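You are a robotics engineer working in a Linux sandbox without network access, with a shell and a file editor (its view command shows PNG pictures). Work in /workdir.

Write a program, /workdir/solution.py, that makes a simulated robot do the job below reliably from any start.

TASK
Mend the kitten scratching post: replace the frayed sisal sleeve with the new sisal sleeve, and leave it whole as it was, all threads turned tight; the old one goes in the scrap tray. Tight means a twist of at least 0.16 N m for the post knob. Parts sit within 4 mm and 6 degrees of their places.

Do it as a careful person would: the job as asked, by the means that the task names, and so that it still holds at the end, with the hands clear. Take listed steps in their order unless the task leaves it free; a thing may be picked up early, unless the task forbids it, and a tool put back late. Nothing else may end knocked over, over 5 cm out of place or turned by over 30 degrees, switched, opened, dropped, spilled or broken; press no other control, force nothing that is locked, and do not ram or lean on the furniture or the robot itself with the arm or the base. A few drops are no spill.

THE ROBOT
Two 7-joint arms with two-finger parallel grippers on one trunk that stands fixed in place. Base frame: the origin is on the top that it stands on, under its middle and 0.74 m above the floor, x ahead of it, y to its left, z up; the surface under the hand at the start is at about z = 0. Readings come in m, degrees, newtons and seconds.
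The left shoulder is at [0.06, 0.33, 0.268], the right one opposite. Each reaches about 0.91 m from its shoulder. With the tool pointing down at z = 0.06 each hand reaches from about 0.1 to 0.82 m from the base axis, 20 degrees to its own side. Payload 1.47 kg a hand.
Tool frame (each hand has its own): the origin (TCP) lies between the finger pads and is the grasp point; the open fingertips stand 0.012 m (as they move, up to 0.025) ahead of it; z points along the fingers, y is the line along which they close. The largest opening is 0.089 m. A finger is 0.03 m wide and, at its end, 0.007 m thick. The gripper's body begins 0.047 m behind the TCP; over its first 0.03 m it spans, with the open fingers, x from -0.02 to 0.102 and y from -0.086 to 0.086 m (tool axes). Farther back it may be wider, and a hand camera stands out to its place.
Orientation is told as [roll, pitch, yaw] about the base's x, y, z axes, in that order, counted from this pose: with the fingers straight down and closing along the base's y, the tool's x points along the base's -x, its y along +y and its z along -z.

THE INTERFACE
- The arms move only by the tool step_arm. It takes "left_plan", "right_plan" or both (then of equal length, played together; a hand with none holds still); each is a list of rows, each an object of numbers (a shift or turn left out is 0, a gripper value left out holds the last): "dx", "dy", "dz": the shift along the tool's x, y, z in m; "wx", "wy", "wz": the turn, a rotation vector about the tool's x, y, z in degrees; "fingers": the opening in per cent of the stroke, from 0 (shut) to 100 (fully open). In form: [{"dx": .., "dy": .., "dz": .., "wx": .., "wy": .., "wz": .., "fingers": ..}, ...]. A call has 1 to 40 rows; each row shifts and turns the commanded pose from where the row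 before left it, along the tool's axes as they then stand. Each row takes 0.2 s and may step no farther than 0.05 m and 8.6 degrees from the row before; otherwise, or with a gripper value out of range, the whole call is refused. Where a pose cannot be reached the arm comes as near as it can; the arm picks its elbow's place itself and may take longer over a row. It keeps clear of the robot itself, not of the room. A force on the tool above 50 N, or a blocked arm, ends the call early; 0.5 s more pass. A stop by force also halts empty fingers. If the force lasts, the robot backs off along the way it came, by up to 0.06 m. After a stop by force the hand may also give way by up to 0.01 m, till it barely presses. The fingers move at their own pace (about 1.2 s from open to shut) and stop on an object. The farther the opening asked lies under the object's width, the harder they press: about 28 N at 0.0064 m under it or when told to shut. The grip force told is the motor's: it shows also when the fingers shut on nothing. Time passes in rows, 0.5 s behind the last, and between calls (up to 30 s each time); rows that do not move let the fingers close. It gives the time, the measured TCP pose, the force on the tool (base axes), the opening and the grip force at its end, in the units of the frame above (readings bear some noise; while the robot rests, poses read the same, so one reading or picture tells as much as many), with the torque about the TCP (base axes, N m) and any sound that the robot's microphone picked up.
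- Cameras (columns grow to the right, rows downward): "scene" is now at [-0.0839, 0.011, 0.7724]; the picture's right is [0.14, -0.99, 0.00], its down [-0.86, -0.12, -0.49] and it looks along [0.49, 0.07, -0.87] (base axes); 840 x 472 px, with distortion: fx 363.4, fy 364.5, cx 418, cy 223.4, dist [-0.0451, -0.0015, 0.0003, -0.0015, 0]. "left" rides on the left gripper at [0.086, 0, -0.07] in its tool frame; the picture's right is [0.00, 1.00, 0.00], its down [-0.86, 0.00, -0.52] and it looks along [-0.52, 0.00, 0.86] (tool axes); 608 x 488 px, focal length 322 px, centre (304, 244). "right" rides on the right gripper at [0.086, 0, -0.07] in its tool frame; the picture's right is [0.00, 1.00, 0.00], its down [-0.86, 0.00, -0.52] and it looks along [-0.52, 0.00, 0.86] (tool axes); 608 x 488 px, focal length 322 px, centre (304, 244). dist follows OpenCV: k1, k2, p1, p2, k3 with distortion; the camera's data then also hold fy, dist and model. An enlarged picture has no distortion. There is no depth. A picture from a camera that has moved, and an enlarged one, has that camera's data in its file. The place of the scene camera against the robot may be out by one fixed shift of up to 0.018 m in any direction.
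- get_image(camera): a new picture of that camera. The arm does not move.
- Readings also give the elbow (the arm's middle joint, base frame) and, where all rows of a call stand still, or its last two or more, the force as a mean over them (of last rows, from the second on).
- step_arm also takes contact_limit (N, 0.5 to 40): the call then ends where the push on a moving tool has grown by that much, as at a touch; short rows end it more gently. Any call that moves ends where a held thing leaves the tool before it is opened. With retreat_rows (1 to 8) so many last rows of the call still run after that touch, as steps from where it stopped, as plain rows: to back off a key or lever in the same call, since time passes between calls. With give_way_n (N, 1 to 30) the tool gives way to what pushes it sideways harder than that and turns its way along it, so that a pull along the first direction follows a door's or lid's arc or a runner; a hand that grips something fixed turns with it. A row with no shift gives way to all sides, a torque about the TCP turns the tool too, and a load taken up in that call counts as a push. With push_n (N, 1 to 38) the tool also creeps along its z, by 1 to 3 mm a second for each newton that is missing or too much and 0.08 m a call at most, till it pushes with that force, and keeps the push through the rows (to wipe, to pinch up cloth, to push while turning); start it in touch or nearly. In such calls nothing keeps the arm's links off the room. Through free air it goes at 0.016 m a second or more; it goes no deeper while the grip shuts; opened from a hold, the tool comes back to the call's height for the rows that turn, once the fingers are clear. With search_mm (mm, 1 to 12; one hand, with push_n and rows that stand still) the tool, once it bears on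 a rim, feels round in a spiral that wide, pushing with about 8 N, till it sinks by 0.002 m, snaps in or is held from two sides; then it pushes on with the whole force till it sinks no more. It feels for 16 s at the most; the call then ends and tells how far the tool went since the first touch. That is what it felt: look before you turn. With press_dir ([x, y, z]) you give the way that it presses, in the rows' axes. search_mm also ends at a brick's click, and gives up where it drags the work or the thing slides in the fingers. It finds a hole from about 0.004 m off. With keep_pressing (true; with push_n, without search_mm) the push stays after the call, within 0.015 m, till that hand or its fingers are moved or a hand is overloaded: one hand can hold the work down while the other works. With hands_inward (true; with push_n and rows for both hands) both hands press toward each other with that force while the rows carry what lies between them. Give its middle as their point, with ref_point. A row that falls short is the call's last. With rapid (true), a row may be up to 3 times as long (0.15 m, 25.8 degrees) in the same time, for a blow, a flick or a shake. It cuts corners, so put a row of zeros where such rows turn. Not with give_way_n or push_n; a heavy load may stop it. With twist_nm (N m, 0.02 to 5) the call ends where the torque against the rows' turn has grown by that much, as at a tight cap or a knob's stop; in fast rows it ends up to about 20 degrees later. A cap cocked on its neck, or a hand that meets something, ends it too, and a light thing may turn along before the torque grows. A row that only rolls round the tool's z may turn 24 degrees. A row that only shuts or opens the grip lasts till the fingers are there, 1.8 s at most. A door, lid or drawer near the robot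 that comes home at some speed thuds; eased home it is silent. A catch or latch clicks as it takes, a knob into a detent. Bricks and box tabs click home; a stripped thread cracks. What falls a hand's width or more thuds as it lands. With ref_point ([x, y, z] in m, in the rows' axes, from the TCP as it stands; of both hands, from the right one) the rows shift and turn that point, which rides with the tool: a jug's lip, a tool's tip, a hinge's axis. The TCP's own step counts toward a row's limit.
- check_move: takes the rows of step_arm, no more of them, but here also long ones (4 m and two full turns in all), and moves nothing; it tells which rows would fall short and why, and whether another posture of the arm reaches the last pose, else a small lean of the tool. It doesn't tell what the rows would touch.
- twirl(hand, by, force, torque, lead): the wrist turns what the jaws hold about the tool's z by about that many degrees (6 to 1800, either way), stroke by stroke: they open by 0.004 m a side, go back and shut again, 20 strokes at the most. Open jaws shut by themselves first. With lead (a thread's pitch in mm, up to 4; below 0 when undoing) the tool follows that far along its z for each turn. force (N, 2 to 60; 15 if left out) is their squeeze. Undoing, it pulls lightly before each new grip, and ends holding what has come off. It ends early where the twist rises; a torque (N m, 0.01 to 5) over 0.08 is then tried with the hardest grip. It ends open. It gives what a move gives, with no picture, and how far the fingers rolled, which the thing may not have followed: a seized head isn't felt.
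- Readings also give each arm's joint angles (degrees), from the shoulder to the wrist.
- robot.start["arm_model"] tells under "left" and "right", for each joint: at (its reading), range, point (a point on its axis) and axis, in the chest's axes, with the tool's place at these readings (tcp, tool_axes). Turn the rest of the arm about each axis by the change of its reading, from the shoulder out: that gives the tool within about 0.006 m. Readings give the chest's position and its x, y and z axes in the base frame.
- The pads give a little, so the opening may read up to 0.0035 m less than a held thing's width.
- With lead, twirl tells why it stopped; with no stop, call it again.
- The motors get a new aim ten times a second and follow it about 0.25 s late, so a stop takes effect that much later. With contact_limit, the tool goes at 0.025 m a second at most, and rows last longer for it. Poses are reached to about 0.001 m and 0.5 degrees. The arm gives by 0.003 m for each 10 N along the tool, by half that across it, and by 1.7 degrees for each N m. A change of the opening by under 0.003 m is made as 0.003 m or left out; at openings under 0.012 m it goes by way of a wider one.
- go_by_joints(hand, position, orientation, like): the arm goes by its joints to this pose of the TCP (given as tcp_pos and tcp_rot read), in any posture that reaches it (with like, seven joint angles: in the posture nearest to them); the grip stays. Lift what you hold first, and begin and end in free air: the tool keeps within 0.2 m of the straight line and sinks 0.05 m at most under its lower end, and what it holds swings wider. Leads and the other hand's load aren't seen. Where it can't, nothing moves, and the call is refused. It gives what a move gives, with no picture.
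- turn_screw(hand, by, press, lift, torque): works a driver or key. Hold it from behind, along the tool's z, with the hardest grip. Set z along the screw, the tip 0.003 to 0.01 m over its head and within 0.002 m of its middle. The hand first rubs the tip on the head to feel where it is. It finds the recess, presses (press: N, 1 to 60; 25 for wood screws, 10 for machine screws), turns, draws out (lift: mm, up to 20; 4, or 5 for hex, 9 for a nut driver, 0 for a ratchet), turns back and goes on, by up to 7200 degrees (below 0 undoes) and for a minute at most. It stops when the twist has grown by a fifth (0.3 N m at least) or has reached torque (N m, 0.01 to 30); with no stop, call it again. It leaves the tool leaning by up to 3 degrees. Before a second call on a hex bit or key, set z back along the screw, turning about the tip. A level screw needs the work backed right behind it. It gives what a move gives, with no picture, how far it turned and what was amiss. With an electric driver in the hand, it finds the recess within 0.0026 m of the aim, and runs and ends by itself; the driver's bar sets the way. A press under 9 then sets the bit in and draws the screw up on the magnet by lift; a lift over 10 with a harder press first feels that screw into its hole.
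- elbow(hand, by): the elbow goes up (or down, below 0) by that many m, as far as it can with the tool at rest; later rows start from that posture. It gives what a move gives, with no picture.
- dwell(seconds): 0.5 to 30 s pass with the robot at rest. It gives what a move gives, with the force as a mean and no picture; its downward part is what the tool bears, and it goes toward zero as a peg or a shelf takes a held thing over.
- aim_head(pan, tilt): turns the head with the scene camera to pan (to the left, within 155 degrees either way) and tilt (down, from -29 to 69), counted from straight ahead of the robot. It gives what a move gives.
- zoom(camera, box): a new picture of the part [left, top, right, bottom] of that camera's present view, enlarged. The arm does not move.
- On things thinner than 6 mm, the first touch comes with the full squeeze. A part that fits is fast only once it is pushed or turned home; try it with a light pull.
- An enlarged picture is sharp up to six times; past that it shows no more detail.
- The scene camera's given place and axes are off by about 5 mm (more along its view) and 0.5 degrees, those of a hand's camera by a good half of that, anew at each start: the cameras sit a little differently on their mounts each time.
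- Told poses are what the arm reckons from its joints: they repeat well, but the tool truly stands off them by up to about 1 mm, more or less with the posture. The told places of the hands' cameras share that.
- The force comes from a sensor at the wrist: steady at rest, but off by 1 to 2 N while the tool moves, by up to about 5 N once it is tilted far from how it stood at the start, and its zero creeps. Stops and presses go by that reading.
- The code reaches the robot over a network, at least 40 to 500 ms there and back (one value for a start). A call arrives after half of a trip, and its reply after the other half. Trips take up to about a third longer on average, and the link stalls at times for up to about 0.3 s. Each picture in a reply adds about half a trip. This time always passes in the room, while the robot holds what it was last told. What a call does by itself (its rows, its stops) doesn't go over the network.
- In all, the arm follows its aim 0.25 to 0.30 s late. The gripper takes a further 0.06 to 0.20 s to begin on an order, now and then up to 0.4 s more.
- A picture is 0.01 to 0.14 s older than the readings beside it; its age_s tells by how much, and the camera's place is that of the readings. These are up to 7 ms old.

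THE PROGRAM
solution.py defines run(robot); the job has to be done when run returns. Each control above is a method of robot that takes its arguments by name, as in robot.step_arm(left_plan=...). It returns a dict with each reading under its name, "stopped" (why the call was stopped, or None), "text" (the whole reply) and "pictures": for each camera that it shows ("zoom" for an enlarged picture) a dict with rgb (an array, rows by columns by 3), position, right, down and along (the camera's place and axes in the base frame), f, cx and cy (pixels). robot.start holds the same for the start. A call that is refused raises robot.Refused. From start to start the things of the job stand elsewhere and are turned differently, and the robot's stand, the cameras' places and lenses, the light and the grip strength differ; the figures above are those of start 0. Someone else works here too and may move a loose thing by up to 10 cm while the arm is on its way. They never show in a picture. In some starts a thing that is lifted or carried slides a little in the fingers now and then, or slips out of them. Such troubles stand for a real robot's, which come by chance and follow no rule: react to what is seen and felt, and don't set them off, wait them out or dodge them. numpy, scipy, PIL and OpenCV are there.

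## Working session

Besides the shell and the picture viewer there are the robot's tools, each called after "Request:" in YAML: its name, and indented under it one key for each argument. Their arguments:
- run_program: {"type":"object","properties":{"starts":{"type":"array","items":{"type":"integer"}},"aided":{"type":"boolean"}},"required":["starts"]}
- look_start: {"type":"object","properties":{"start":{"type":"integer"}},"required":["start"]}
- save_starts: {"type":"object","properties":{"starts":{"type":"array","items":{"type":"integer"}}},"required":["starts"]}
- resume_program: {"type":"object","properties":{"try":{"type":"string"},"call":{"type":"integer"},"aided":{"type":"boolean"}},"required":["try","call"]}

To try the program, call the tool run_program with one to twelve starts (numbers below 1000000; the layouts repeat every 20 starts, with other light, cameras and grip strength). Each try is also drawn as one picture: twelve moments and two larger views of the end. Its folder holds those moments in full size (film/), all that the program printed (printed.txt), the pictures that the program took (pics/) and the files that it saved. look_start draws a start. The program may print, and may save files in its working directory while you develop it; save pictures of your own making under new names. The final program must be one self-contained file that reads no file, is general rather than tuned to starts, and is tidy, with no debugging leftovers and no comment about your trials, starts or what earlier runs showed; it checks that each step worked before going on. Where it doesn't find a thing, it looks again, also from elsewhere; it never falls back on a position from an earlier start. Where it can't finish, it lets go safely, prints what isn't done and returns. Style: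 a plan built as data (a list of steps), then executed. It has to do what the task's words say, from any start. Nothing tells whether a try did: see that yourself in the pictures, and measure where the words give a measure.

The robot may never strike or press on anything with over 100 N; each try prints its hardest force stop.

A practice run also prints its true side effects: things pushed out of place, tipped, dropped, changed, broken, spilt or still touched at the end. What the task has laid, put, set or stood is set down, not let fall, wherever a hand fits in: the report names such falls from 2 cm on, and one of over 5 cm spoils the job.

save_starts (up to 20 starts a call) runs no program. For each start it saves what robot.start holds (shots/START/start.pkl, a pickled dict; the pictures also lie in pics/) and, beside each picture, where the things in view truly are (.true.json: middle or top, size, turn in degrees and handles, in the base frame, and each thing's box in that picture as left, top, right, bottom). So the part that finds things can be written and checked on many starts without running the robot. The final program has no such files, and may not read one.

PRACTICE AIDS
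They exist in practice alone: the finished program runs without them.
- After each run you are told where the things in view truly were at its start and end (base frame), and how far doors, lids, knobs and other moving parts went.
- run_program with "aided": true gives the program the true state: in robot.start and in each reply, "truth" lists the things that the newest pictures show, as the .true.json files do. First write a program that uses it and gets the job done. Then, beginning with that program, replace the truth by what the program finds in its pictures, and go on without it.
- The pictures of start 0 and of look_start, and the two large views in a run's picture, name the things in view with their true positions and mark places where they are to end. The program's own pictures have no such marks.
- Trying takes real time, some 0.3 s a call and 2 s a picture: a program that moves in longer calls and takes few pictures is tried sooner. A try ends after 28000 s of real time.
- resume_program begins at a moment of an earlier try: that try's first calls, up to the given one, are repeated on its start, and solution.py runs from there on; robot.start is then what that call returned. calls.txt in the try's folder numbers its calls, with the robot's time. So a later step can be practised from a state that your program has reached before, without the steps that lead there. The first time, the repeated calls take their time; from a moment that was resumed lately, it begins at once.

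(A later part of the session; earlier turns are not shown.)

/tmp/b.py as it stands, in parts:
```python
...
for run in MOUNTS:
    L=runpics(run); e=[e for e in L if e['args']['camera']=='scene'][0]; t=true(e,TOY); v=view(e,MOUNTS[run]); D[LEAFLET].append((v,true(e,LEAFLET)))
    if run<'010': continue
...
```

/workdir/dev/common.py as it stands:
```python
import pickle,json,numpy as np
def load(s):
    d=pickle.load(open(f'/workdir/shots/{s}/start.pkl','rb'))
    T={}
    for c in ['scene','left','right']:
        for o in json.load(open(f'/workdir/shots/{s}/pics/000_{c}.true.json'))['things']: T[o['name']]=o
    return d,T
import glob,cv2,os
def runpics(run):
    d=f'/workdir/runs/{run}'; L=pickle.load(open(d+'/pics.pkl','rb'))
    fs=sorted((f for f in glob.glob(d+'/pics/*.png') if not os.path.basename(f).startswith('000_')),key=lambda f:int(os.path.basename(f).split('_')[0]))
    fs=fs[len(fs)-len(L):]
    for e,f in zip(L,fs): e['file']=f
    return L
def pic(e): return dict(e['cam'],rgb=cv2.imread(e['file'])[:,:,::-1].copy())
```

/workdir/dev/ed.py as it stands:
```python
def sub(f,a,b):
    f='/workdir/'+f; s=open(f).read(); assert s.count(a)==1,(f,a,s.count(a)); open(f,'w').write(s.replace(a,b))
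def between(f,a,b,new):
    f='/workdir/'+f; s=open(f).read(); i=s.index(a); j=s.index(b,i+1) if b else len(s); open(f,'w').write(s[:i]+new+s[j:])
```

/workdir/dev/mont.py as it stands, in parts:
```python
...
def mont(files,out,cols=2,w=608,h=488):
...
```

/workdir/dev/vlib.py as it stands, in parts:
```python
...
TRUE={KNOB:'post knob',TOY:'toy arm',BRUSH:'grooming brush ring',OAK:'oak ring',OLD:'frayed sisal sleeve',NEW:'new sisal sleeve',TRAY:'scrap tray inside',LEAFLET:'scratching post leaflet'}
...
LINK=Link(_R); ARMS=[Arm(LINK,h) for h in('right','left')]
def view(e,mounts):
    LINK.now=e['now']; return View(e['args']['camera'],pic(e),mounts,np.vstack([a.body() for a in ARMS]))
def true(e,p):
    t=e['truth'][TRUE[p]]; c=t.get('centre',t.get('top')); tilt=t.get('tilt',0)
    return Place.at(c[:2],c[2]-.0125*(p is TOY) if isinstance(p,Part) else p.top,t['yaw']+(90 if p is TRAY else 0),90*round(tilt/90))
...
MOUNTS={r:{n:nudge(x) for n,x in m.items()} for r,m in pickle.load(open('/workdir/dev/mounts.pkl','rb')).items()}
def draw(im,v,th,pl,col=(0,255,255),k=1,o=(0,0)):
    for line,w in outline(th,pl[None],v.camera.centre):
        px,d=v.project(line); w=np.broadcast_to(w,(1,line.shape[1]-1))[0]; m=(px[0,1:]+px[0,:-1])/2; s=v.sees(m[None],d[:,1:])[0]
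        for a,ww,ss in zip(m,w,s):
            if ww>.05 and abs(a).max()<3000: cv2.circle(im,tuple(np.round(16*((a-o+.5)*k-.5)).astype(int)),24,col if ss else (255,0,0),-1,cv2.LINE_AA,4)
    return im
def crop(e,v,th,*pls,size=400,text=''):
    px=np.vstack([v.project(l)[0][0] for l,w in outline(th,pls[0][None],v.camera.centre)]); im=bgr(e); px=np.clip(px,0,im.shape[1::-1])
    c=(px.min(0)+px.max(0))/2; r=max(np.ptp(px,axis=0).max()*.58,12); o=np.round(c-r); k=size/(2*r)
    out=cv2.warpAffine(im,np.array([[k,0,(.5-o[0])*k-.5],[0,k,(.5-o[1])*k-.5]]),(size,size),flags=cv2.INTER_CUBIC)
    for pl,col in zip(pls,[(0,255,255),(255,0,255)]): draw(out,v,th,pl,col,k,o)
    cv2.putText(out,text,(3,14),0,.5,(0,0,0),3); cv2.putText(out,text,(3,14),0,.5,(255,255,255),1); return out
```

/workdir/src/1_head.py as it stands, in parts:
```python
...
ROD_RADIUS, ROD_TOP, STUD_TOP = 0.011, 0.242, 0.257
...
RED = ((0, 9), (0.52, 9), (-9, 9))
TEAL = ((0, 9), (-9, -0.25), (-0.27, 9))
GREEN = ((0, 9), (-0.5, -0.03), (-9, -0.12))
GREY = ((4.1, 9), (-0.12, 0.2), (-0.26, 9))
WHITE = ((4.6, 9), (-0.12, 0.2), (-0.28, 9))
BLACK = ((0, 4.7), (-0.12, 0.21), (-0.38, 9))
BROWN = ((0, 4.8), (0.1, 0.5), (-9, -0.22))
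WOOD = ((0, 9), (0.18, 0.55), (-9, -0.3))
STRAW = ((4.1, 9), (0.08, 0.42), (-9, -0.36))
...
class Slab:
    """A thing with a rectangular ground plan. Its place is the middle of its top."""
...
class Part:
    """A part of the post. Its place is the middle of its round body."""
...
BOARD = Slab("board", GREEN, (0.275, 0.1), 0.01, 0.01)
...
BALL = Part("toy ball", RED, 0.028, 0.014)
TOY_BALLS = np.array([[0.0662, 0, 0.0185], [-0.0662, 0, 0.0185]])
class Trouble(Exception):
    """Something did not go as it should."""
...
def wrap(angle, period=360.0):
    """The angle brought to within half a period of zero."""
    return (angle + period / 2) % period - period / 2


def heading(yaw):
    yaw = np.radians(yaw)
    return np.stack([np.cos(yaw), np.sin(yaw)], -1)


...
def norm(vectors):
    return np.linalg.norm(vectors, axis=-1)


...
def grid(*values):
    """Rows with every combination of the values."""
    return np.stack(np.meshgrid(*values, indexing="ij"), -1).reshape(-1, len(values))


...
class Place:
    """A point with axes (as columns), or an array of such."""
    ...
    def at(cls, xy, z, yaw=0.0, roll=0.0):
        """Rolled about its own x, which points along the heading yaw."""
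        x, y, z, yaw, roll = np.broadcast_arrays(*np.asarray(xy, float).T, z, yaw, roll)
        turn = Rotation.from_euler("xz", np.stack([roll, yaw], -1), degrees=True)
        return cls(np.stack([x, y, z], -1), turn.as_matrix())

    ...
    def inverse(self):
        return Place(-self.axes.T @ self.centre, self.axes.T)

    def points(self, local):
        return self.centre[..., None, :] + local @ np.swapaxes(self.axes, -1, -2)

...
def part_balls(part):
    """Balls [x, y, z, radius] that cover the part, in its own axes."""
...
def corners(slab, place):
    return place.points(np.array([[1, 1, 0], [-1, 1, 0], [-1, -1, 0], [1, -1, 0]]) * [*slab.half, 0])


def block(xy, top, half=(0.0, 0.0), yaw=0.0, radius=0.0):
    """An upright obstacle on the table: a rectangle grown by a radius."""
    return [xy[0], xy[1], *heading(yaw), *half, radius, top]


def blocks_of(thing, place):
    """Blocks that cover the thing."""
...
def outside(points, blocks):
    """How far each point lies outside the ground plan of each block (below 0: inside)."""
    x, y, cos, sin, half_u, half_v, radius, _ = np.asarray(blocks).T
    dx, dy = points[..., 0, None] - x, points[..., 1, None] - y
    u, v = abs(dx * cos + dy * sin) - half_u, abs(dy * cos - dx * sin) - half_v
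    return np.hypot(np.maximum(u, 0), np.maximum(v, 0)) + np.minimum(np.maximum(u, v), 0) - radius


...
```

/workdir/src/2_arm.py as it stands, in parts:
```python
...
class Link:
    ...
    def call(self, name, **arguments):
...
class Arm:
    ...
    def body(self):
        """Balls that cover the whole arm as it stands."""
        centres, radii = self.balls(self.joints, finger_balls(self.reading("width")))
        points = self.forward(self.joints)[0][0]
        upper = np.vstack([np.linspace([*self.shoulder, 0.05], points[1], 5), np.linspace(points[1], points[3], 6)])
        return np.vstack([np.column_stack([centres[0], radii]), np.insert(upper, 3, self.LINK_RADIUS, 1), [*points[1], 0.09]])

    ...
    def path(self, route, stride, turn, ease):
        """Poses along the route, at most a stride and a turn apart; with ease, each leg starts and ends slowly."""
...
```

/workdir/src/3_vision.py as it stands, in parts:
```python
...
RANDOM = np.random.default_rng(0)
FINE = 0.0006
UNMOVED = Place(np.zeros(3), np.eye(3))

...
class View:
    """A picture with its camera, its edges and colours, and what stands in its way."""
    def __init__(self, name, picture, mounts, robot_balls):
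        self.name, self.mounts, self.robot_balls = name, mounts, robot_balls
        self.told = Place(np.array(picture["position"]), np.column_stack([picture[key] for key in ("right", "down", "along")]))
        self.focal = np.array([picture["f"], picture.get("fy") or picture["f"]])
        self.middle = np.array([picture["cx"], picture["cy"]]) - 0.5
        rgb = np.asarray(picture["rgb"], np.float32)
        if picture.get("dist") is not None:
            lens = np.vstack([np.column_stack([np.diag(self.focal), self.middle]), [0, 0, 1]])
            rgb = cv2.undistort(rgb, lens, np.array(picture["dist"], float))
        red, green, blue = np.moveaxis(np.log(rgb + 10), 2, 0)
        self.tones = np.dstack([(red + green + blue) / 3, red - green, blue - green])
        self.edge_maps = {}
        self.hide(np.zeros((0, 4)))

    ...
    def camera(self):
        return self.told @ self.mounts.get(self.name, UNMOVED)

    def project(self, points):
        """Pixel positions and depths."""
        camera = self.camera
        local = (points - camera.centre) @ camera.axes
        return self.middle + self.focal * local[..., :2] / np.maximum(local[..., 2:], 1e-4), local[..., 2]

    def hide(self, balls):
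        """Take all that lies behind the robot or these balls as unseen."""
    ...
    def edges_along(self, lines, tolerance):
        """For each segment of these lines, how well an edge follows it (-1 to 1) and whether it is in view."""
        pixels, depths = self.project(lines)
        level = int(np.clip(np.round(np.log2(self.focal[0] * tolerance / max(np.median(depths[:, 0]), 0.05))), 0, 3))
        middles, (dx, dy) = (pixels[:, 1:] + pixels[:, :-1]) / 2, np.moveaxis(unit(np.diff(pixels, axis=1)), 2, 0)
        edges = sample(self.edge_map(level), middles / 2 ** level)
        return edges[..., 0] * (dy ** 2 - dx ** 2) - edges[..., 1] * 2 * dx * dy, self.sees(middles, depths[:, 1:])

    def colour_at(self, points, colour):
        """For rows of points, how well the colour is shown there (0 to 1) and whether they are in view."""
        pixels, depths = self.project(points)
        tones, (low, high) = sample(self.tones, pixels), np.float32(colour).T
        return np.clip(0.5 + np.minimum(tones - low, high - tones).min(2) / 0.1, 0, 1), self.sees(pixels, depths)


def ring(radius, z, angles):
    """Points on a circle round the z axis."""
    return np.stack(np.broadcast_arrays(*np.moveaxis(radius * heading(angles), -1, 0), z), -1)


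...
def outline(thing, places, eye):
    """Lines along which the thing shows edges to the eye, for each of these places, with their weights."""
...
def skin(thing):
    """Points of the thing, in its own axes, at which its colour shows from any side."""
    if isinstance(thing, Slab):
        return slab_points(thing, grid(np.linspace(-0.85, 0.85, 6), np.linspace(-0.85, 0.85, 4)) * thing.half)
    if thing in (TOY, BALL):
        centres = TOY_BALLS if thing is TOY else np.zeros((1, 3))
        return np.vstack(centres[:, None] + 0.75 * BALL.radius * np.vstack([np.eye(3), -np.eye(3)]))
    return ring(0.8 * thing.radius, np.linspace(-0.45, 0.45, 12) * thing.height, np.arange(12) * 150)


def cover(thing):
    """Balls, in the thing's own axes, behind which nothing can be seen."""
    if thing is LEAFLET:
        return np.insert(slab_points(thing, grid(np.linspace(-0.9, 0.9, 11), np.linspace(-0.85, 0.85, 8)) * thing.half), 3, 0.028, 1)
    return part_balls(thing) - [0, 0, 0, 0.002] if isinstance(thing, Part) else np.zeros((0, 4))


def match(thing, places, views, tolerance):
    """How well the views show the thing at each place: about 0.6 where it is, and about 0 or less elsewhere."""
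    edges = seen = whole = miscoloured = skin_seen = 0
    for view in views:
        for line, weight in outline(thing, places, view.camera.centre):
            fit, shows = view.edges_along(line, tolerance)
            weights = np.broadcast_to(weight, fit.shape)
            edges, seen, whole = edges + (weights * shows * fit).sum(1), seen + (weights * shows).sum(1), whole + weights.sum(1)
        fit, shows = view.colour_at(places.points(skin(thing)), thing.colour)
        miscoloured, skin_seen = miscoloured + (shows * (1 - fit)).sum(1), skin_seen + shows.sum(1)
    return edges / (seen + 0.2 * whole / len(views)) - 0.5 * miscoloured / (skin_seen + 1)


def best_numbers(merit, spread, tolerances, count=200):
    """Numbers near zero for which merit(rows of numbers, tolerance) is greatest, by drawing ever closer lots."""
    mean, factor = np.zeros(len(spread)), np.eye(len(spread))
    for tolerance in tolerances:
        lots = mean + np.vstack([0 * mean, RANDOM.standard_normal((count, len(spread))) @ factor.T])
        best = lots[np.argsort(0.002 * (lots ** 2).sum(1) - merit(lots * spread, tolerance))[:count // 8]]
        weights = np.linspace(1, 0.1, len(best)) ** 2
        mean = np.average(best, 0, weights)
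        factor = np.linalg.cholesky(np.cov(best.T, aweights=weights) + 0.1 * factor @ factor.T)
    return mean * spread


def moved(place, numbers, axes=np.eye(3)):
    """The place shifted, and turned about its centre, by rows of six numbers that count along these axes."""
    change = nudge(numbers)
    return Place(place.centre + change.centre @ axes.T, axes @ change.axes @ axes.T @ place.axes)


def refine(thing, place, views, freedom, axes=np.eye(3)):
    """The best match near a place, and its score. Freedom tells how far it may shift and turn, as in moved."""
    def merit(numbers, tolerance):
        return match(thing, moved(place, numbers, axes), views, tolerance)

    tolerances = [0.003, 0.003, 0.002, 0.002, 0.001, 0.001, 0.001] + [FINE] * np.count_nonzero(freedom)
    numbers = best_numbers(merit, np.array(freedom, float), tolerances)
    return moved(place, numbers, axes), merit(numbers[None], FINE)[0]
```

```bash
cd /workdir && sed -i 's/D\[LEAFLET\].append((v,true(e,LEAFLET)))/D[LEAFLET]+=[(v,true(e,LEAFLET))] if TRUE[LEAFLET] in e["truth"] else []/' /tmp/b.py && time python3 /tmp/b.py
```

```text
new sleeve 59 0.32 0.41 [('radius', np.float64(28.2)), ('bore', np.float64(11.4)), ('bevel', np.float64(0.4))]
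post knob 25 0.18 0.2 [('radius', np.float64(18.4)), ('bore', np.float64(0.0)), ('bevel', np.float64(3.4))]
toy arm 30 -0.11 -0.09 [('radius', np.float64(23.4)), ('bore', np.float64(12.0)), ('bevel', np.float64(0.4))]
brush ring 20 0.18 0.2 [('radius', np.float64(22.0)), ('bore', np.float64(11.6)), ('bevel', np.float64(0.8))]
oak ring 18 0.29 0.32 [('radius', np.float64(29.4)), ('bore', np.float64(11.6)), ('bevel', np.float64(1.9))]
frayed sleeve 18 0.15 0.23 [('radius', np.float64(28.0)), ('bore', np.float64(13.2)), ('bevel', np.float64(0.4))]
0.04 0.17; 0.043 0.18; 0.046 0.19; 0.049 0.2; 0.052 0.18; 0.055 0.15; 0.058 0.18; 0.061 0.18; 0.064 0.14; 
post's foot 30 0.29 0.33 [('corner', np.float64(19.4)), ('half', array([90.6, 90.4]))]
board 30 -0.2 -0.05 [('corner', np.float64(19.6)), ('half', array([271.8,  96.8]))]
scrap tray 30 0.41 0.47 [('corner', np.float64(11.4)), ('half', array([91.4, 68.8]))]
real	0m16.474s
user	0m15.454s
sys	0m1.241s
```

```bash
cd /workdir && cat > /tmp/e.py <<'E'
import sys; sys.path.insert(0,'/workdir/dev')
from ed import *
f='src/1_head.py'
between(f,'BOARD = Slab','BALL = Part','''BOARD = Slab("board", GREEN, (0.272, 0.097), 0.018, 0.01)
FOOT = Slab("post's foot", GREY, (0.0903, 0.0903), 0.02, 0.032)
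TRAY = Slab("scrap tray", RED, (0.092, 0.069), 0.012, 0.042)
LEAFLET = Slab("leaflet", WHITE, (0.21, 0.0965), 0.0, 0.265)
TRAY_FLOOR = 0.014
LEAFLET_RIDGE = 0.058   # how far behind its middle the leaflet's top edge stands

KNOB = Part("post knob", BLACK, 0.036, 0.0184, 0.0, 0.0033, 0.028, 0.243, 0.015)
TOY = Part("toy arm", RED, 0.046, 0.0234, 0.012, 0.0005, 0.015, 0.228, 0.018)
BRUSH = Part("brush ring", TEAL, 0.051, 0.0222, 0.0116, 0.0008, 0.03, 0.198, 0.012)
OAK = Part("oak ring", WOOD, 0.055, 0.0294, 0.0116, 0.0018, 0.016, 0.182, 0.0215)
OLD = Part("frayed sleeve", BROWN, 0.052, 0.028, 0.0115, 0.0005, 0.15, 0.032, 0.05, 50.0)
NEW = Part("new sleeve", STRAW, 0.052, 0.028, 0.0115, 0.0005, 0.15, 0.032, 0.05, 50.0)
''')
E
python3 /tmp/e.py
cat > /tmp/b.py <<'E'
exec(open('/workdir/dev/vlib.py').read())
from collections import defaultdict
D=defaultdict(list); ims=[]
for run in ['010_start1','011_start1','011_start2','011_start9','012_start3']:
    L=runpics(run)[:50]
    for e in L:
        for p in (KNOB,TOY,BRUSH,OAK,OLD,NEW):
            if e['tag'] in('held '+p.name,'confirm '+p.name) and e['truth'][TRUE[p]]['tilt']%90<2:
                v=view(e,MOUNTS[run]); t=true(e,p); q,s=refine(p,t,[v],[.002,.002,0,0,0,1]); c,sh=v.colour_at(q[None].points(skin(p)),p.colour)
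                k=(p.name,e['tag'][:4],'post' if t.z>.1 and e['tag'][0]=='c' else '','scene' if v.name=='scene' else 'hand')
                D[k].append('%.2f/%.2f/%.1f e%.1f'%(s,match(p,q[None],[v],.0015)[0],(c*sh).sum()/(sh.sum()+1e-9),1000*norm(q.xy-t.xy)))
                if p in(OLD,NEW) and len(D[k])<3 and k[3]=='hand' and k[2]=='': ims.append(crop(e,v,p,t,q))
for k in sorted(D): print(*k,' | '.join(D[k][:6]))
mont(ims,'/tmp/m.png',4,400,400)
E
time python3 /tmp/b.py
```

```text
brush ring conf  hand 0.36/0.44/0.9 e0.8 | 0.30/0.45/0.9 e0.7 | 0.30/0.39/0.8 e1.1 | 0.30/0.41/0.9 e0.5
brush ring conf  scene 0.45/0.50/1.0 e2.8 | 0.31/0.41/1.0 e3.2 | 0.09/0.31/1.0 e1.5 | 0.39/0.45/1.0 e2.1
brush ring conf post hand 0.07/0.13/0.7 e0.8 | 0.07/0.12/0.7 e0.8 | 0.12/0.13/0.7 e1.2 | 0.06/0.09/0.7 e1.1
brush ring conf post scene 0.16/0.30/0.8 e0.8 | 0.10/0.26/0.8 e1.0 | 0.24/0.25/0.8 e0.4 | 0.27/0.35/0.9 e0.5
brush ring held  hand 0.28/0.38/1.0 e0.5 | 0.26/0.32/0.9 e1.0 | 0.26/0.34/0.9 e1.4 | 0.28/0.44/1.0 e1.9
frayed sleeve conf  hand 0.39/0.55/1.0 e0.6 | 0.41/0.57/1.0 e0.5 | 0.38/0.60/1.0 e0.3
frayed sleeve conf  scene 0.47/0.45/1.0 e1.8 | 0.01/0.01/0.0 e1.8 | 0.40/0.41/1.0 e1.3
frayed sleeve conf post hand 0.00/0.00/0.0 e0.0 | 0.00/0.00/0.0 e0.0 | 0.00/0.00/0.0 e0.0
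frayed sleeve conf post scene 0.28/0.36/1.0 e0.9 | 0.25/0.39/1.0 e0.6 | 0.24/0.32/0.9 e1.0
frayed sleeve held  hand 0.37/0.38/1.0 e0.5 | 0.34/0.37/1.0 e0.5 | 0.26/0.36/1.0 e0.7 | 0.26/0.39/1.0 e2.2 | 0.34/0.39/1.0 e0.3 | 0.01/-0.00/0.9 e4.7
new sleeve conf  hand 0.28/0.27/1.0 e0.8 | 0.29/0.29/1.0 e0.5
new sleeve conf  scene -0.09/-0.02/0.4 e0.3 | 0.41/0.35/1.0 e3.9
new sleeve held  hand 0.21/0.26/0.9 e1.1 | 0.37/0.35/1.0 e0.7 | 0.30/0.33/0.9 e0.9
oak ring conf  hand 0.38/0.43/1.0 e0.7 | 0.37/0.42/1.0 e1.4 | 0.45/0.47/1.0 e0.9
oak ring conf  scene 0.33/0.45/1.0 e4.7 | 0.40/0.43/1.0 e5.2 | 0.21/0.34/1.0 e2.1
oak ring conf post hand 0.29/0.26/1.0 e0.6 | 0.30/0.30/1.0 e0.8 | 0.32/0.29/1.0 e1.0 | 0.21/0.23/1.0 e1.3
oak ring conf post scene 0.22/0.23/1.0 e1.2 | 0.36/0.24/1.0 e0.7 | 0.21/0.29/1.0 e2.0 | 0.39/0.27/1.0 e0.0
oak ring held  hand 0.33/0.26/1.0 e0.8 | 0.25/0.22/1.0 e4.1 | 0.20/0.25/1.0 e2.2 | 0.14/0.07/0.7 e1.4
post knob conf  hand 0.25/0.39/0.8 e0.4 | 0.25/0.39/0.7 e0.2 | 0.33/0.49/0.9 e0.7 | 0.25/0.38/0.7 e0.4 | 0.28/0.43/0.8 e1.0
post knob conf  scene 0.24/0.35/0.8 e4.1 | 0.24/0.33/0.8 e4.6 | 0.26/0.36/0.9 e2.1 | 0.09/0.19/0.6 e2.7 | 0.17/0.19/1.0 e5.9
post knob conf post hand 0.25/0.34/0.9 e0.5 | 0.29/0.37/0.9 e0.4 | 0.35/0.38/1.0 e0.3 | 0.31/0.35/0.9 e0.4 | -0.01/0.15/0.6 e1.9
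post knob conf post scene 0.16/0.29/0.9 e5.5 | 0.15/0.30/0.9 e4.9 | 0.18/0.41/1.0 e2.6 | 0.33/0.42/1.0 e1.8 | 0.20/0.33/0.9 e1.3
post knob held  hand 0.18/0.20/1.0 e1.7 | 0.15/0.18/0.9 e2.7 | 0.24/0.21/1.0 e1.3 | 0.19/0.22/0.9 e0.8 | 0.12/0.19/0.9 e1.8
toy arm conf  hand 0.55/0.53/1.0 e0.8 | 0.57/0.55/1.0 e0.6 | 0.57/0.55/1.0 e0.6 | 0.47/0.50/1.0 e0.9
toy arm conf  scene 0.55/0.45/1.0 e3.0 | 0.51/0.43/1.0 e0.6 | 0.38/0.37/0.9 e2.2 | 0.53/0.50/1.0 e2.2
toy arm conf post hand 0.58/0.53/1.0 e0.5 | 0.57/0.53/1.0 e0.3 | 0.58/0.53/1.0 e0.4 | 0.57/0.52/1.0 e0.2 | 0.56/0.51/1.0 e0.2 | 0.58/0.52/1.0 e0.2
toy arm conf post scene 0.46/0.46/1.0 e0.0 | 0.45/0.46/1.0 e0.1 | 0.46/0.46/1.0 e0.1 | 0.46/0.46/1.0 e0.0 | 0.45/0.46/1.0 e0.0 | 0.42/0.50/1.0 e0.2
toy arm held  hand 0.50/0.49/1.0 e0.7 | 0.51/0.49/1.0 e0.7 | 0.49/0.49/1.0 e0.3 | 0.44/0.48/1.0 e0.7
real	0m9.413s
user	0m9.397s
sys	0m0.320s
```

View /tmp/m.png

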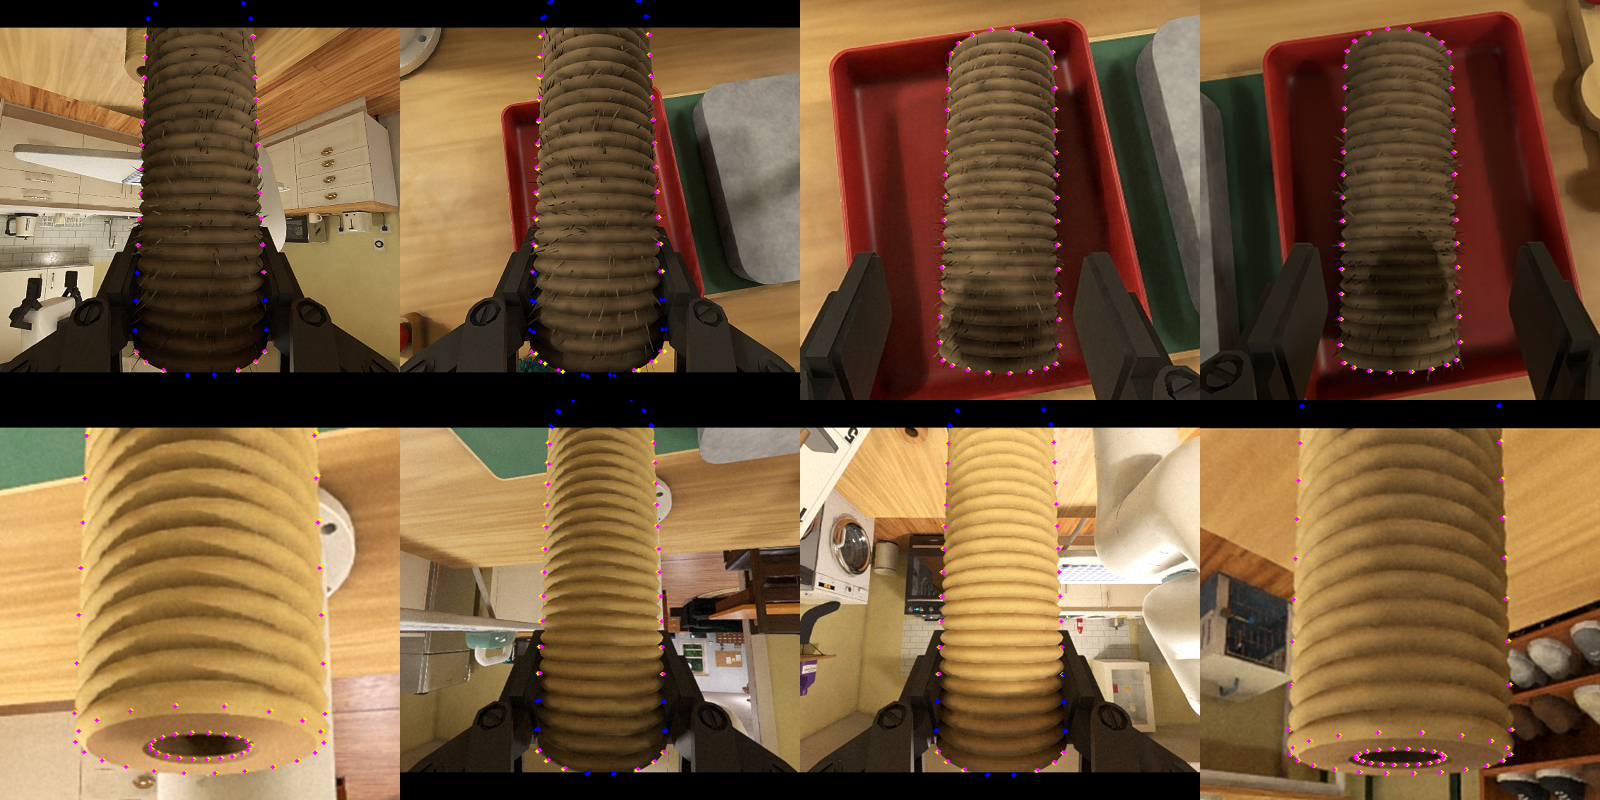

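```bash
cd /workdir && cat > /tmp/e.py <<'E'
import sys; sys.path.insert(0,'/workdir/dev')
from ed import *
sub('src/1_head.py','BLACK = ((0, 4.7), (-0.12, 0.21), (-0.38, 9))','BLACK = ((0, 4.75), (-0.12, 0.24), (-0.42, 9))')
f='src/3_vision.py'
sub(f,'FINE = 0.0006\n','COARSE, FINE, FINEST = 0.0045, 0.0013, 0.0006   # how closely outlines are held against edges\n')
sub(f,'ring(0.8 * thing.radius, np.linspace(-0.45, 0.45, 12) * thing.height,','ring(0.75 * thing.radius, np.linspace(-0.9, 0.9, 12) * (thing.height / 2 - thing.bevel),')
between(f,'def refine(',None,'''def refine(thing, place, views, freedom, axes=np.eye(3), finest=FINE):
    """The best match near a place, and its score. Freedom tells how far it may shift and turn, as in moved."""
    def merit(numbers, tolerance):
        return match(thing, moved(place, numbers, axes), views, tolerance)

    tolerances = [*np.geomspace(COARSE, finest, 6), *[finest] * np.count_nonzero(freedom)]
    numbers = best_numbers(merit, np.array(freedom, float), tolerances)
    return moved(place, numbers, axes), merit(numbers[None], finest)[0]


def locate(thing, guesses, views, freedom, axes=np.eye(3)):
    """The best match that grows from the most promising of these guesses, and its score."""
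    count = len(guesses.centre)
    scores = np.concatenate([match(thing, guesses[first:first + 2000], views, COARSE) for first in range(0, count, 2000)])
    found = []
    for _ in range(2 + min(count // 4000, 10)):
        guess = guesses[np.argmax(scores)]
        found.append(refine(thing, guess, views, freedom, axes))
        scores[(norm(guesses.centre - guess.centre) < 0.012) & (abs(guesses.axis @ guess.axis) > 0.9)] = -1
    return max(found, key=lambda pair: pair[1])


def around(place, reach, turns=(0,), step=0.005):
    """Guesses on the level of a place."""
    shifts = np.linspace(-reach, reach, 1 + 2 * round(reach / step))
    return moved(place, grid(shifts, shifts, [0], [0], [0], turns))


class Eyes:
    """The cameras, and how each sits off its told place."""

    def __init__(self, link, arms):
        self.link, self.arms, self.mounts = link, arms, {}
        self.wide = None

    def view(self, call, camera, **arguments):
        picture, = self.link.call(call, camera=camera, **arguments)["pictures"].values()
        return View(camera, picture, self.mounts, np.vstack([arm.body() for arm in self.arms]))

    def hand(self, arm):
        return self.view("get_image", arm.side)

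    def scene(self):
        self.wide = self.view("get_image", "scene")
        return self.wide

    def closer(self, point, radius):
        """An enlarged picture from the scene camera."""
        pixel, depth = self.wide.project(point)
        size = np.array(self.wide.tones.shape[1::-1]) - 1
        half = min(self.wide.focal[0] * radius / max(depth, 0.1), size[1] / 2)
        pixel = np.clip(pixel, half, size - half)
        return self.view("zoom", "scene", box=[int(number) for number in (*(pixel - half), *(pixel + half))])

    def calibrate(self, post, sightings):
        """Find the post's place and the cameras' mounts that best agree with the sightings.

        A sighting is a view, a point in the post's axes, and where that view alone makes this point out to be.
        """
        names = sorted({view.name for view, _, _ in sightings})
        usual = np.ravel([[0.012 if name == "scene" else 0.004] * 3 + [0.3] * 3 for name in names])

        def unpack(numbers):
            place = Place.at(post.xy + 0.01 * numbers[:2], post.z, post.yaw + numbers[2])
            return place, dict(zip(names, map(nudge, (numbers[3:] * usual).reshape(-1, 6))))

        def misfits(numbers):
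            place, mounts = unpack(numbers)
            rows = [numbers[3:]]
            for view, point, seen in sightings:
                ought = ((view.told @ mounts[view.name]).inverse() @ place).points(point)[0]
                seen = view.camera.inverse().points(seen)[0]
                rows += [(ought / ought[2] - seen / seen[2])[:2] * view.focal / 0.7, [(norm(ought) / norm(seen) - 1) / 0.01]]
            return np.concatenate(rows)

        post, mounts = unpack(least_squares(misfits, np.zeros(3 + len(usual)), loss="soft_l1").x)
        self.mounts.update(mounts)
        return post


''')
E
python3 /tmp/e.py
cat > src/4_bench.py <<'E'
# ---------------------------------------------------------------------------------------------- bench

ON_LEVEL = (0.003, 0.003, 0, 0, 0, 3)
ANY_WAY = (0.003, 0.003, 0.005, 6, 6, 4)
IN_JAWS = (0.002, 0, 0.002, 0, 3, 0)
LIKELY, SURE = 0.18, 0.3    # scores of a match
BETTER = 0.08               # by how much a match must beat the one at the expected place


class Bench:
    """What is known of where things are, and the looking that keeps it true."""

    def __init__(self, link, arms):
        self.arms, self.eyes = arms, Eyes(link, arms)
        self.places = {}
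        self.last_seen = {}     # x and y of the parts whose place is not known
        self.toy_turn = 0.0     # of the toy arm against the foot, as found

    # ---- knowing

    @property
    def stack(self):
        """The parts that are on the rod."""
        return [thing for thing, place in self.places.items()
                if isinstance(thing, Part) and norm(place.xy - self.places[FOOT].xy) < ROD_RADIUS]

    def seat(self, part):
        foot = self.places[FOOT]
        return Place.at(foot.xy, part.seat + part.height / 2, foot.yaw + self.toy_turn * (part is TOY))

    def note(self, part, place):
        self.places[part] = place

    def forget(self, part):
        place = self.places.pop(part)
        self.last_seen[part] = place.xy
        return place

    def is_aside(self, part):
        return part in self.places and outside(self.places[part].centre, blocks_of(BOARD, self.places[BOARD]))[0] > 0.04

    def blocks(self):
        """All obstacles: the robot's mast and arm bases, the rod, and the things."""
        blocks = [block((0, 0), 0.12, radius=0.06), block((-0.01, 0), 0.9, radius=0.03)]
        blocks += [block(arm.shoulder, 0.33, radius=0.085) for arm in self.arms]
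        if FOOT in self.places:
            blocks.append(block(self.places[FOOT].xy, STUD_TOP, radius=ROD_RADIUS))
        return np.array(blocks + [each for thing, place in self.places.items() for each in blocks_of(thing, place)])

    def free_spots(self, part):
        """Rows [x, y, yaw] at which the part has room on the bare table, not far from the post."""
        on_table = np.vstack([corners(slab, self.places[slab])[:, :2] for slab in (BOARD, LEAFLET)]
                             + [arm.shoulder for arm in self.arms])
        low, high, post = on_table.min(0) + [0.14, 0], on_table.max(0), self.places[FOOT].xy
        spots = grid(np.arange(low[0], high[0], 0.02), np.arange(low[1], high[1], 0.02), np.arange(0, 360, 45))
        balls, blocks = part_balls(part), self.blocks()
        centres = Place.at(spots[:, :2], 0.0, spots[:, 2]).points(balls[:, :3])[..., :2]
        gaps = outside(centres, blocks) - balls[:, 3, None]
        room, elbow_room = gaps.min((1, 2)), gaps[..., blocks[:, -1] > 0.12].min((1, 2))
        merit = 4 * np.minimum(room, 0.025) + 3 * np.minimum(elbow_room, 0.12) - norm(spots[:, :2] - post)
        left = (room > 0.01) & (elbow_room > 0.05) & ((centres >= low) & (centres <= high)).all((1, 2))
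        left &= norm(spots[:, :2] - self.last_seen.get(part, post)) > 0.07
        chosen = []
        while len(chosen) < 12 and left.any():
            apart = norm(spots[:, :2] - spots[left][np.argmax(merit[left]), :2])
            chosen.append(spots[left & (apart == 0)])
            left &= apart > 0.07
        if not chosen:
            raise Trouble(f"there is no room for the {part.name}")
        return np.vstack(chosen)

    def floor(self, points):
        """The height of what a loose part would lie on at these points."""
        low, cell = points.reshape(-1, 2).min(0), 0.003
        index = np.round((points - low) / cell).astype(int)
        cells = low + cell * np.stack(np.indices(index.reshape(-1, 2).max(0) + 1), -1)
        tray = self.places[TRAY]
        blocks = np.vstack([self.blocks(), block(tray.xy, TRAY_FLOOR, TRAY.half, tray.yaw)])
        return ((outside(cells, blocks) < 0) * blocks[:, -1]).max(-1)[index[..., 0], index[..., 1]]

    def resting_places(self, part, reach):
        """Guesses at how the part has come to rest: flat or on its side, and leaning where the ground steps."""
        shifts = np.arange(-reach, reach, 0.008)
        rolls = (0, 90, -90, 180) if part is TOY else (0, 90)
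        spots = grid(shifts, shifts, np.arange(0, 180, 9 if part.height > 0.1 or part is TOY else 20), rolls)
        spots = spots[norm(spots[:, :2]) < reach]
        xy, yaw, roll = spots[:, :2] + self.last_seen.get(part, self.places[FOOT].xy), spots[:, 2], spots[:, 3]
        length, thickness = np.where(roll % 180, [[part.height], [part.width]], [[part.width], [part.height]])
        steps = length[:, None] * [0.03, 0.15, 0.3, 0.45]
        ahead, behind = self.floor(xy[:, None] + np.multiply.outer([1, -1], steps[..., None] * heading(yaw + 90)[:, None]))
        slopes = (ahead[:, :, None] - behind[:, None]) / (steps[:, :, None] + steps[:, None])
        heights = (behind[:, None] + slopes * steps[:, None]).reshape(len(spots), -1)
        slope = slopes.reshape(len(spots), -1)[np.arange(len(spots)), heights.argmax(1)]
        places = Place.at(xy, heights.max(1) + np.hypot(1, slope) * thickness / 2, yaw, roll + np.degrees(np.arctan(slope)))
        return places[(heights.max(1) < 0.06) & (abs(slope) < 1.5) & ((places.tilt > 1) | (yaw == 0) | (part is TOY))]

    def lookouts(self, part):
        """Places from over which to look for the part."""
        post = self.places[FOOT].xy
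        start = self.last_seen.get(part, post)
        return [start + 0.06 * heading(angle) for angle in (90, 270)] + [post + 0.22 * heading(angle) for angle in (90, 270, 0, 180)]

    # ---- looking

    def unobstructed(self, thing, views):
        """The views, with all that the other known things hide left out."""
        balls = [place.balls(cover(other)) for other, place in self.places.items() if other is not thing]
        for view in views:
            view.hide(np.vstack([np.zeros((0, 4)), *balls]))
        return views

    def survey(self, views):
        """Find the things of the job, save the new sleeve, in these views."""
        self.places.clear()
        ahead = Place.at((0.45, 0.0), 0.0)
        for thing, period, step in ((LEAFLET, 360, 0.02), (TRAY, 180, 0.015), (FOOT, 90, 0.01), (BOARD, 180, 0.01), (TOY, 180, 0.005)):
            xy, reach = (self.places[FOOT].xy, 0.1 if thing is BOARD else 0.03) if FOOT in self.places else (ahead.xy, 0.5)
            middle = Place.at(xy, self.seat(TOY).z if thing is TOY else thing.top)
            place, score = locate(thing, around(middle, reach, np.arange(0, period, 6), step), self.unobstructed(thing, views), ON_LEVEL)
            print('  survey', thing.name, np.round(place.xy, 3), round(place.yaw, 1), round(score, 2))
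            if score < LIKELY / 2:
                raise Trouble(f"the {thing.name} is not in sight")
            self.note(thing, place)
        for part in (OLD, OAK, BRUSH, KNOB):
            self.note(part, self.seat(part))

    def calibrate(self, views):
        """Learn the post's exact place, and how the cameras sit, from the toy arm's balls and the foot."""
        toy, foot, sightings = self.places[TOY], self.places[FOOT], []
        for view in views:
            marks = [(BALL, point) for point in TOY_BALLS] + [(FOOT, np.array([0, 0, foot.z - toy.z]))] * (view.name == "scene")
            for thing, point in marks:
                alone = self.unobstructed(TOY, [view])
                rough, _ = locate(thing, around(Place(toy.points(point)[0], foot.axes), 0.04), alone, ON_LEVEL)
                sight = np.linalg.svd((rough.centre - view.camera.centre)[None])[2].T
                exact, score = refine(thing, rough, alone, (0.008, 0.002, 0.002, 0, 0, 0), sight, FINEST)
                if score > SURE:
                    sightings.append((view, point, exact.centre))
        if min(sum(view.name == name for view, _, _ in sightings) for name in ("scene", *(arm.side for arm in self.arms))) < 2:
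            raise Trouble("the toy arm's balls do not show clearly")
        toy = self.eyes.calibrate(toy, sightings)
        self.toy_turn = wrap(toy.yaw - foot.yaw, 90)
        self.move_post(Place.at(toy.xy, foot.z, toy.yaw - self.toy_turn))

    def move_post(self, foot):
        stack = self.stack
        self.note(FOOT, foot)
        for part in stack:
            self.note(part, self.seat(part))


E
cat > /tmp/b.py <<'E'
exec(open('/workdir/dev/vlib.py').read())
import time
for s in map(int,sys.argv[1:]):
    d,T=load(s); LINK.now=d; v=View('scene',d['pictures']['scene'],{},np.vstack([a.body() for a in ARMS])); b=Bench(LINK,ARMS); t0=time.time()
    import io,contextlib; buf=io.StringIO()
    with contextlib.redirect_stdout(buf):
        try: b.survey([v])
        except Trouble as e: print(e)
    e=dict(truth=T); t=true(e,TOY); out=[]
    for (th,pl),l in zip(b.places.items(),buf.getvalue().split('\n')[:5]):
        if th is LEAFLET and TRUE[th] not in T: out.append(l); continue
        q=true(e,th) if th in TRUE else t; out.append('%s %s e%.0f a%.0f'%(th.name[-5:],l.split()[-1],1000*norm(pl.xy-q.xy),wrap(pl.yaw-q.yaw,{FOOT:90,LEAFLET:360}.get(th,180))))
    print(s,' | '.join(out),buf.getvalue().split('\n')[-3:-1] if 'sight' in buf.getvalue() else '','%.0fs'%(time.time()-t0),flush=True)
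E
export OMP_NUM_THREADS=1 OPENBLAS_NUM_THREADS=1; python3 /tmp/b.py $(seq 0 9) > /tmp/o1 & python3 /tmp/b.py $(seq 10 19) > /tmp/o2; wait; cat /tmp/o1 /tmp/o2
```

```text
0   survey leaflet [0.561 0.077] -81.0 0.31 |  tray 0.52 e10 a-1 |  foot 0.52 e9 a-0 | board 0.13 e6 a-0 | y arm 0.41 e9 a-0  4s
1 aflet 0.34 e11 a-0 |  tray 0.53 e7 a0 |  foot 0.5 e4 a0 | board 0.1 e3 a-0 | y arm 0.42 e3 a-0  4s
2 aflet 0.21 e724 a-134 |  tray 0.5 e8 a0 |  foot 0.48 e7 a-1 ['  survey board [0.284 0.051] 89.6 0.05', 'the board is not in sight'] 4s
3 aflet 0.38 e548 a-145 |  tray 0.59 e16 a-0 |  foot 0.5 e12 a0 ['  survey board [0.239 0.184] 90.8 0.02', 'the board is not in sight'] 4s
4   survey leaflet [ 0.576 -0.056] -86.1 0.38 |  tray 0.53 e20 a-1 |  foot 0.55 e22 a-0 ['  survey board [0.288 0.046] 89.2 0.05', 'the board is not in sight'] 4s
5   survey leaflet [0.547 0.164] -77.9 0.26 |  tray 0.48 e7 a1 |  foot 0.49 e593 a12 | board 0.37 e548 a-6 ['  survey toy arm [0.852 0.184] 5.1 0.07', 'the toy arm is not in sight'] 4s
6   survey leaflet [0.582 0.176] -89.0 0.45 |  tray 0.55 e7 a-1 |  foot 0.52 e10 a-0 | board 0.15 e12 a0 | y arm 0.4 e9 a-1  4s
7 aflet 0.31 e359 a-63 |  tray 0.53 e14 a-0 |  foot 0.43 e16 a1 ['  survey board [0.29  0.131] 90.0 0.07', 'the board is not in sight'] 4s
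8 aflet 0.34 e7 a-1 |  tray 0.61 e4 a0 |  foot 0.48 e2 a0 ['  survey board [0.296 0.068] 91.9 0.08', 'the board is not in sight'] 4s
9 aflet 0.37 e366 a-149 |  tray 0.59 e16 a-0 |  foot 0.34 e634 a8 ['  survey board [0.131 0.539] 76.3 -0.11', 'the board is not in sight'] 4s
10   survey leaflet [0.571 0.125] -79.8 0.24 |  tray 0.5 e21 a1 |  foot 0.51 e19 a1 ['  survey board [0.308 0.107] 90.2 0.05', 'the board is not in sight'] 4s
11 aflet 0.36 e11 a0 |  tray 0.58 e11 a0 |  foot 0.53 e8 a0 | board 0.18 e7 a1 | y arm 0.42 e7 a0  5s
12   survey leaflet [0.63 0.06] -95.5 0.34 |  tray 0.46 e23 a-0 |  foot 0.46 e23 a0 ['  survey board [0.312 0.062] 89.5 0.08', 'the board is not in sight'] 4s
13   survey leaflet [ 0.632 -0.037] -94.3 0.41 |  tray 0.48 e20 a0 |  foot 0.49 e20 a-0 ['  survey board [0.309 0.107] 89.8 0.03', 'the board is not in sight'] 4s
14 aflet 0.28 e18 a-0 |  tray 0.51 e10 a-0 |  foot 0.48 e9 a-0 ['  survey board [0.294 0.031] 89.5 0.05', 'the board is not in sight'] 4s
15 aflet 0.43 e11 a-0 |  tray 0.53 e14 a-1 |  foot 0.52 e13 a-0 | board 0.16 e12 a-1 | y arm 0.43 e11 a-0  4s
16   survey leaflet [0.556 0.064] -97.5 0.34 |  tray 0.53 e18 a-0 |  foot 0.52 e20 a-0 | board 0.12 e22 a0 | y arm 0.41 e18 a0  5s
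17   survey leaflet [ 0.127 -0.51 ] 123.8 0.15 |  tray 0.56 e11 a-0 |  foot 0.47 e9 a0 | board 0.14 e10 a-0 | y arm 0.4 e9 a0  5s
18   survey leaflet [0.585 0.177] -96.9 0.37 |  tray 0.59 e8 a-0 |  foot 0.48 e5 a0 | board 0.1 e3 a0 | y arm 0.38 e8 a0  5s
19 aflet 0.1 e654 a-159 |  tray 0.56 e4 a-0 |  foot 0.51 e3 a-0 | board 0.13 e5 a1 | y arm 0.42 e3 a0  4s
```

```bash
cd /workdir && cat > /tmp/e.py <<'E'
import sys; sys.path.insert(0,'/workdir/dev')
from ed import *
sub('src/1_head.py','GREEN = ((0, 9), (-0.5, -0.03), (-9, -0.12))','GREEN_OR_GREY = ((0, 9), (-0.5, 0.15), (-9, 9))')
sub('src/1_head.py','"board", GREEN,','"board", GREEN_OR_GREY,')
f='src/3_vision.py'
sub(f,'COARSE, FINE, FINEST = 0.0045, 0.0013, 0.0006   #','FINE, FINEST = 0.0013, 0.0006    #')
sub(f,'np.geomspace(COARSE, finest, 6)','np.geomspace(coarse(freedom), finest, 6)')
sub(f,'views, COARSE) for first in range(0, count, 2000)])','views, coarse(freedom))\n                             for first in range(0, count, 2000)])')
sub(f,'def refine(','''def coarse(freedom):
    return 1.5 * np.median(freedom[:3])


def refine(''')
between(f,'def match(','def best_numbers','''def match(thing, places, views, tolerance):
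    """How well the views show the thing at each place: about 0.5 where it is, and about 0 elsewhere."""
    edges, colours = [], []
    for view in views:
        for line, weight in outline(thing, places, view.camera.centre):
            fit, shows = view.edges_along(line, tolerance)
            edges.append(np.sum([weight * shows * fit, weight * shows, weight * np.ones_like(fit)], 2))
        fit, shows = view.colour_at(places.points(skin(thing)), thing.colour)
        colours.append(np.sum([shows * fit, shows], 2))
    (followed, in_view, whole), (coloured, skin_in_view) = np.sum(edges, 0), np.sum(colours, 0)
    return (followed / (in_view + 0.2 * whole / len(views)) + 0.2) * coloured / (skin_in_view + 0.3) - 0.2


''')
sub(f,'rgb = cv2.undistort(rgb, lens, np.array(picture["dist"], float))','''maps = cv2.initUndistortRectifyMap(lens, np.array(picture["dist"], float), None, lens, rgb.shape[1::-1], cv2.CV_32F)
            rgb = cv2.remap(rgb, *maps, cv2.INTER_LINEAR, borderMode=cv2.BORDER_REPLICATE)''')
sub('src/4_bench.py','self.unobstructed(thing, views), ON_LEVEL)','self.unobstructed(thing, views), (step / 2, step / 2, 0, 0, 0, 3))')
E
python3 /tmp/e.py
sed -i "s/out.append(l); continue/out.append(l[16:]); continue/" /tmp/b.py
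export OMP_NUM_THREADS=1 OPENBLAS_NUM_THREADS=1; python3 /tmp/b.py $(seq 0 9) > /tmp/o1 & python3 /tmp/b.py $(seq 10 19) > /tmp/o2; wait; cat /tmp/o1 /tmp/o2
```

```text
0  [0.559 0.072] -82.1 0.29 |  tray 0.51 e10 a-1 |  foot 0.47 e8 a-0 | board 0.18 e6 a-0 | y arm 0.4 e9 a-0  4s
1 aflet 0.33 e11 a-0 |  tray 0.53 e7 a0 |  foot 0.44 e4 a-0 | board 0.18 e4 a0 | y arm 0.41 e3 a-0  5s
2 aflet 0.21 e7 a0 |  tray 0.49 e8 a0 |  foot 0.42 e7 a-1 | board 0.16 e7 a-0 | y arm 0.4 e7 a-0  5s
3 aflet 0.37 e13 a1 |  tray 0.58 e16 a-0 |  foot 0.45 e12 a0 | board 0.17 e34 a2 | y arm 0.39 e13 a-0  5s
4  [ 0.578 -0.056] -86.3 0.38 |  tray 0.52 e20 a-1 |  foot 0.51 e22 a-0 | board 0.18 e24 a-1 | y arm 0.39 e22 a-1  4s
5  [0.554 0.164] -75.2 0.19 |  tray 0.48 e7 a1 |  foot 0.4 e600 a11 | board 0.26 e622 a12 ['  survey toy arm [0.82  0.257] -0.0 -0.2', 'the toy arm is not in sight'] 4s
6  [0.581 0.176] -88.9 0.44 |  tray 0.54 e7 a-1 |  foot 0.47 e10 a-0 | board 0.21 e12 a1 | y arm 0.39 e9 a-1  4s
7 aflet 0.3 e359 a-63 |  tray 0.52 e14 a0 |  foot 0.4 e15 a1 | board 0.15 e43 a-0 | y arm 0.36 e17 a1  4s
8 aflet 0.32 e7 a-1 |  tray 0.6 e4 a0 |  foot 0.43 e2 a1 | board 0.19 e6 a2 | y arm 0.36 e3 a1  4s
9 aflet 0.33 e366 a-149 |  tray 0.58 e16 a-0 |  foot 0.33 e614 a9 ['  survey board [0.096 0.529] 71.3 0.06', 'the board is not in sight'] 4s
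10  [0.563 0.124] -83.4 0.26 |  tray 0.49 e21 a1 |  foot 0.46 e19 a1 | board 0.16 e40 a0 | y arm 0.38 e19 a0  4s
11 aflet 0.33 e11 a0 |  tray 0.57 e11 a0 |  foot 0.47 e8 a0 | board 0.22 e7 a1 | y arm 0.4 e7 a0  5s
12  [0.63 0.06] -95.4 0.33 |  tray 0.45 e23 a-0 |  foot 0.41 e23 a0 | board 0.17 e24 a-0 | y arm 0.4 e22 a-0  5s
13  [ 0.632 -0.037] -94.3 0.4 |  tray 0.48 e21 a0 |  foot 0.46 e20 a-0 | board 0.19 e42 a-0 | y arm 0.42 e20 a0  4s
14 aflet 0.24 e409 a-62 |  tray 0.5 e10 a-0 |  foot 0.43 e9 a-0 | board 0.17 e37 a-1 | y arm 0.41 e8 a-1  4s
15 aflet 0.42 e11 a-0 |  tray 0.52 e14 a-1 |  foot 0.43 e13 a-1 | board 0.23 e12 a-1 | y arm 0.42 e11 a-0  5s
16  [0.556 0.065] -97.6 0.33 |  tray 0.52 e18 a-0 |  foot 0.47 e20 a-0 | board 0.18 e30 a-0 | y arm 0.39 e18 a0  5s
17  [0.549 0.092] -92.4 0.3 |  tray 0.55 e11 a-0 |  foot 0.42 e9 a-0 | board 0.17 e10 a1 | y arm 0.38 e9 a0  5s
18  [0.585 0.177] -96.8 0.36 |  tray 0.58 e8 a-0 |  foot 0.44 e361 a-8 | board 0.1 e416 a-42 ['  survey toy arm [0.546 0.26 ] 0.0 -0.2', 'the toy arm is not in sight'] 5s
19 aflet 0.15 e1 a-0 |  tray 0.56 e4 a-0 |  foot 0.44 e3 a-0 | board 0.13 e6 a1 | y arm 0.4 e3 a0  4s
```

```bash
cd /workdir && cat > /tmp/c.py <<'E'
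exec(open('/workdir/dev/vlib.py').read())
ims=[]
import io,contextlib
for s in (5,7,9,18):
    d,T=load(s); LINK.now=d; v=View('scene',d['pictures']['scene'],{},np.vstack([a.body() for a in ARMS])); b=Bench(LINK,ARMS)
    with contextlib.redirect_stdout(io.StringIO()):
        try: b.survey([v])
        except Trouble as e: pass
    L,r,bl=np.moveaxis(v.tones,2,0); g=L-(r+bl)/3; im=np.clip(np.exp(np.dstack([g+bl,g,g+r]))-10,0,255).astype(np.uint8)
    for th,c in ((LEAFLET,(0,255,255)),(FOOT,(255,0,255))): draw(im,v,th,b.places[th],c)
    ims.append(im)
mont(ims,'/tmp/m.png',2,700,393)
E
python3 /tmp/c.py
```

```text
(no output)
```

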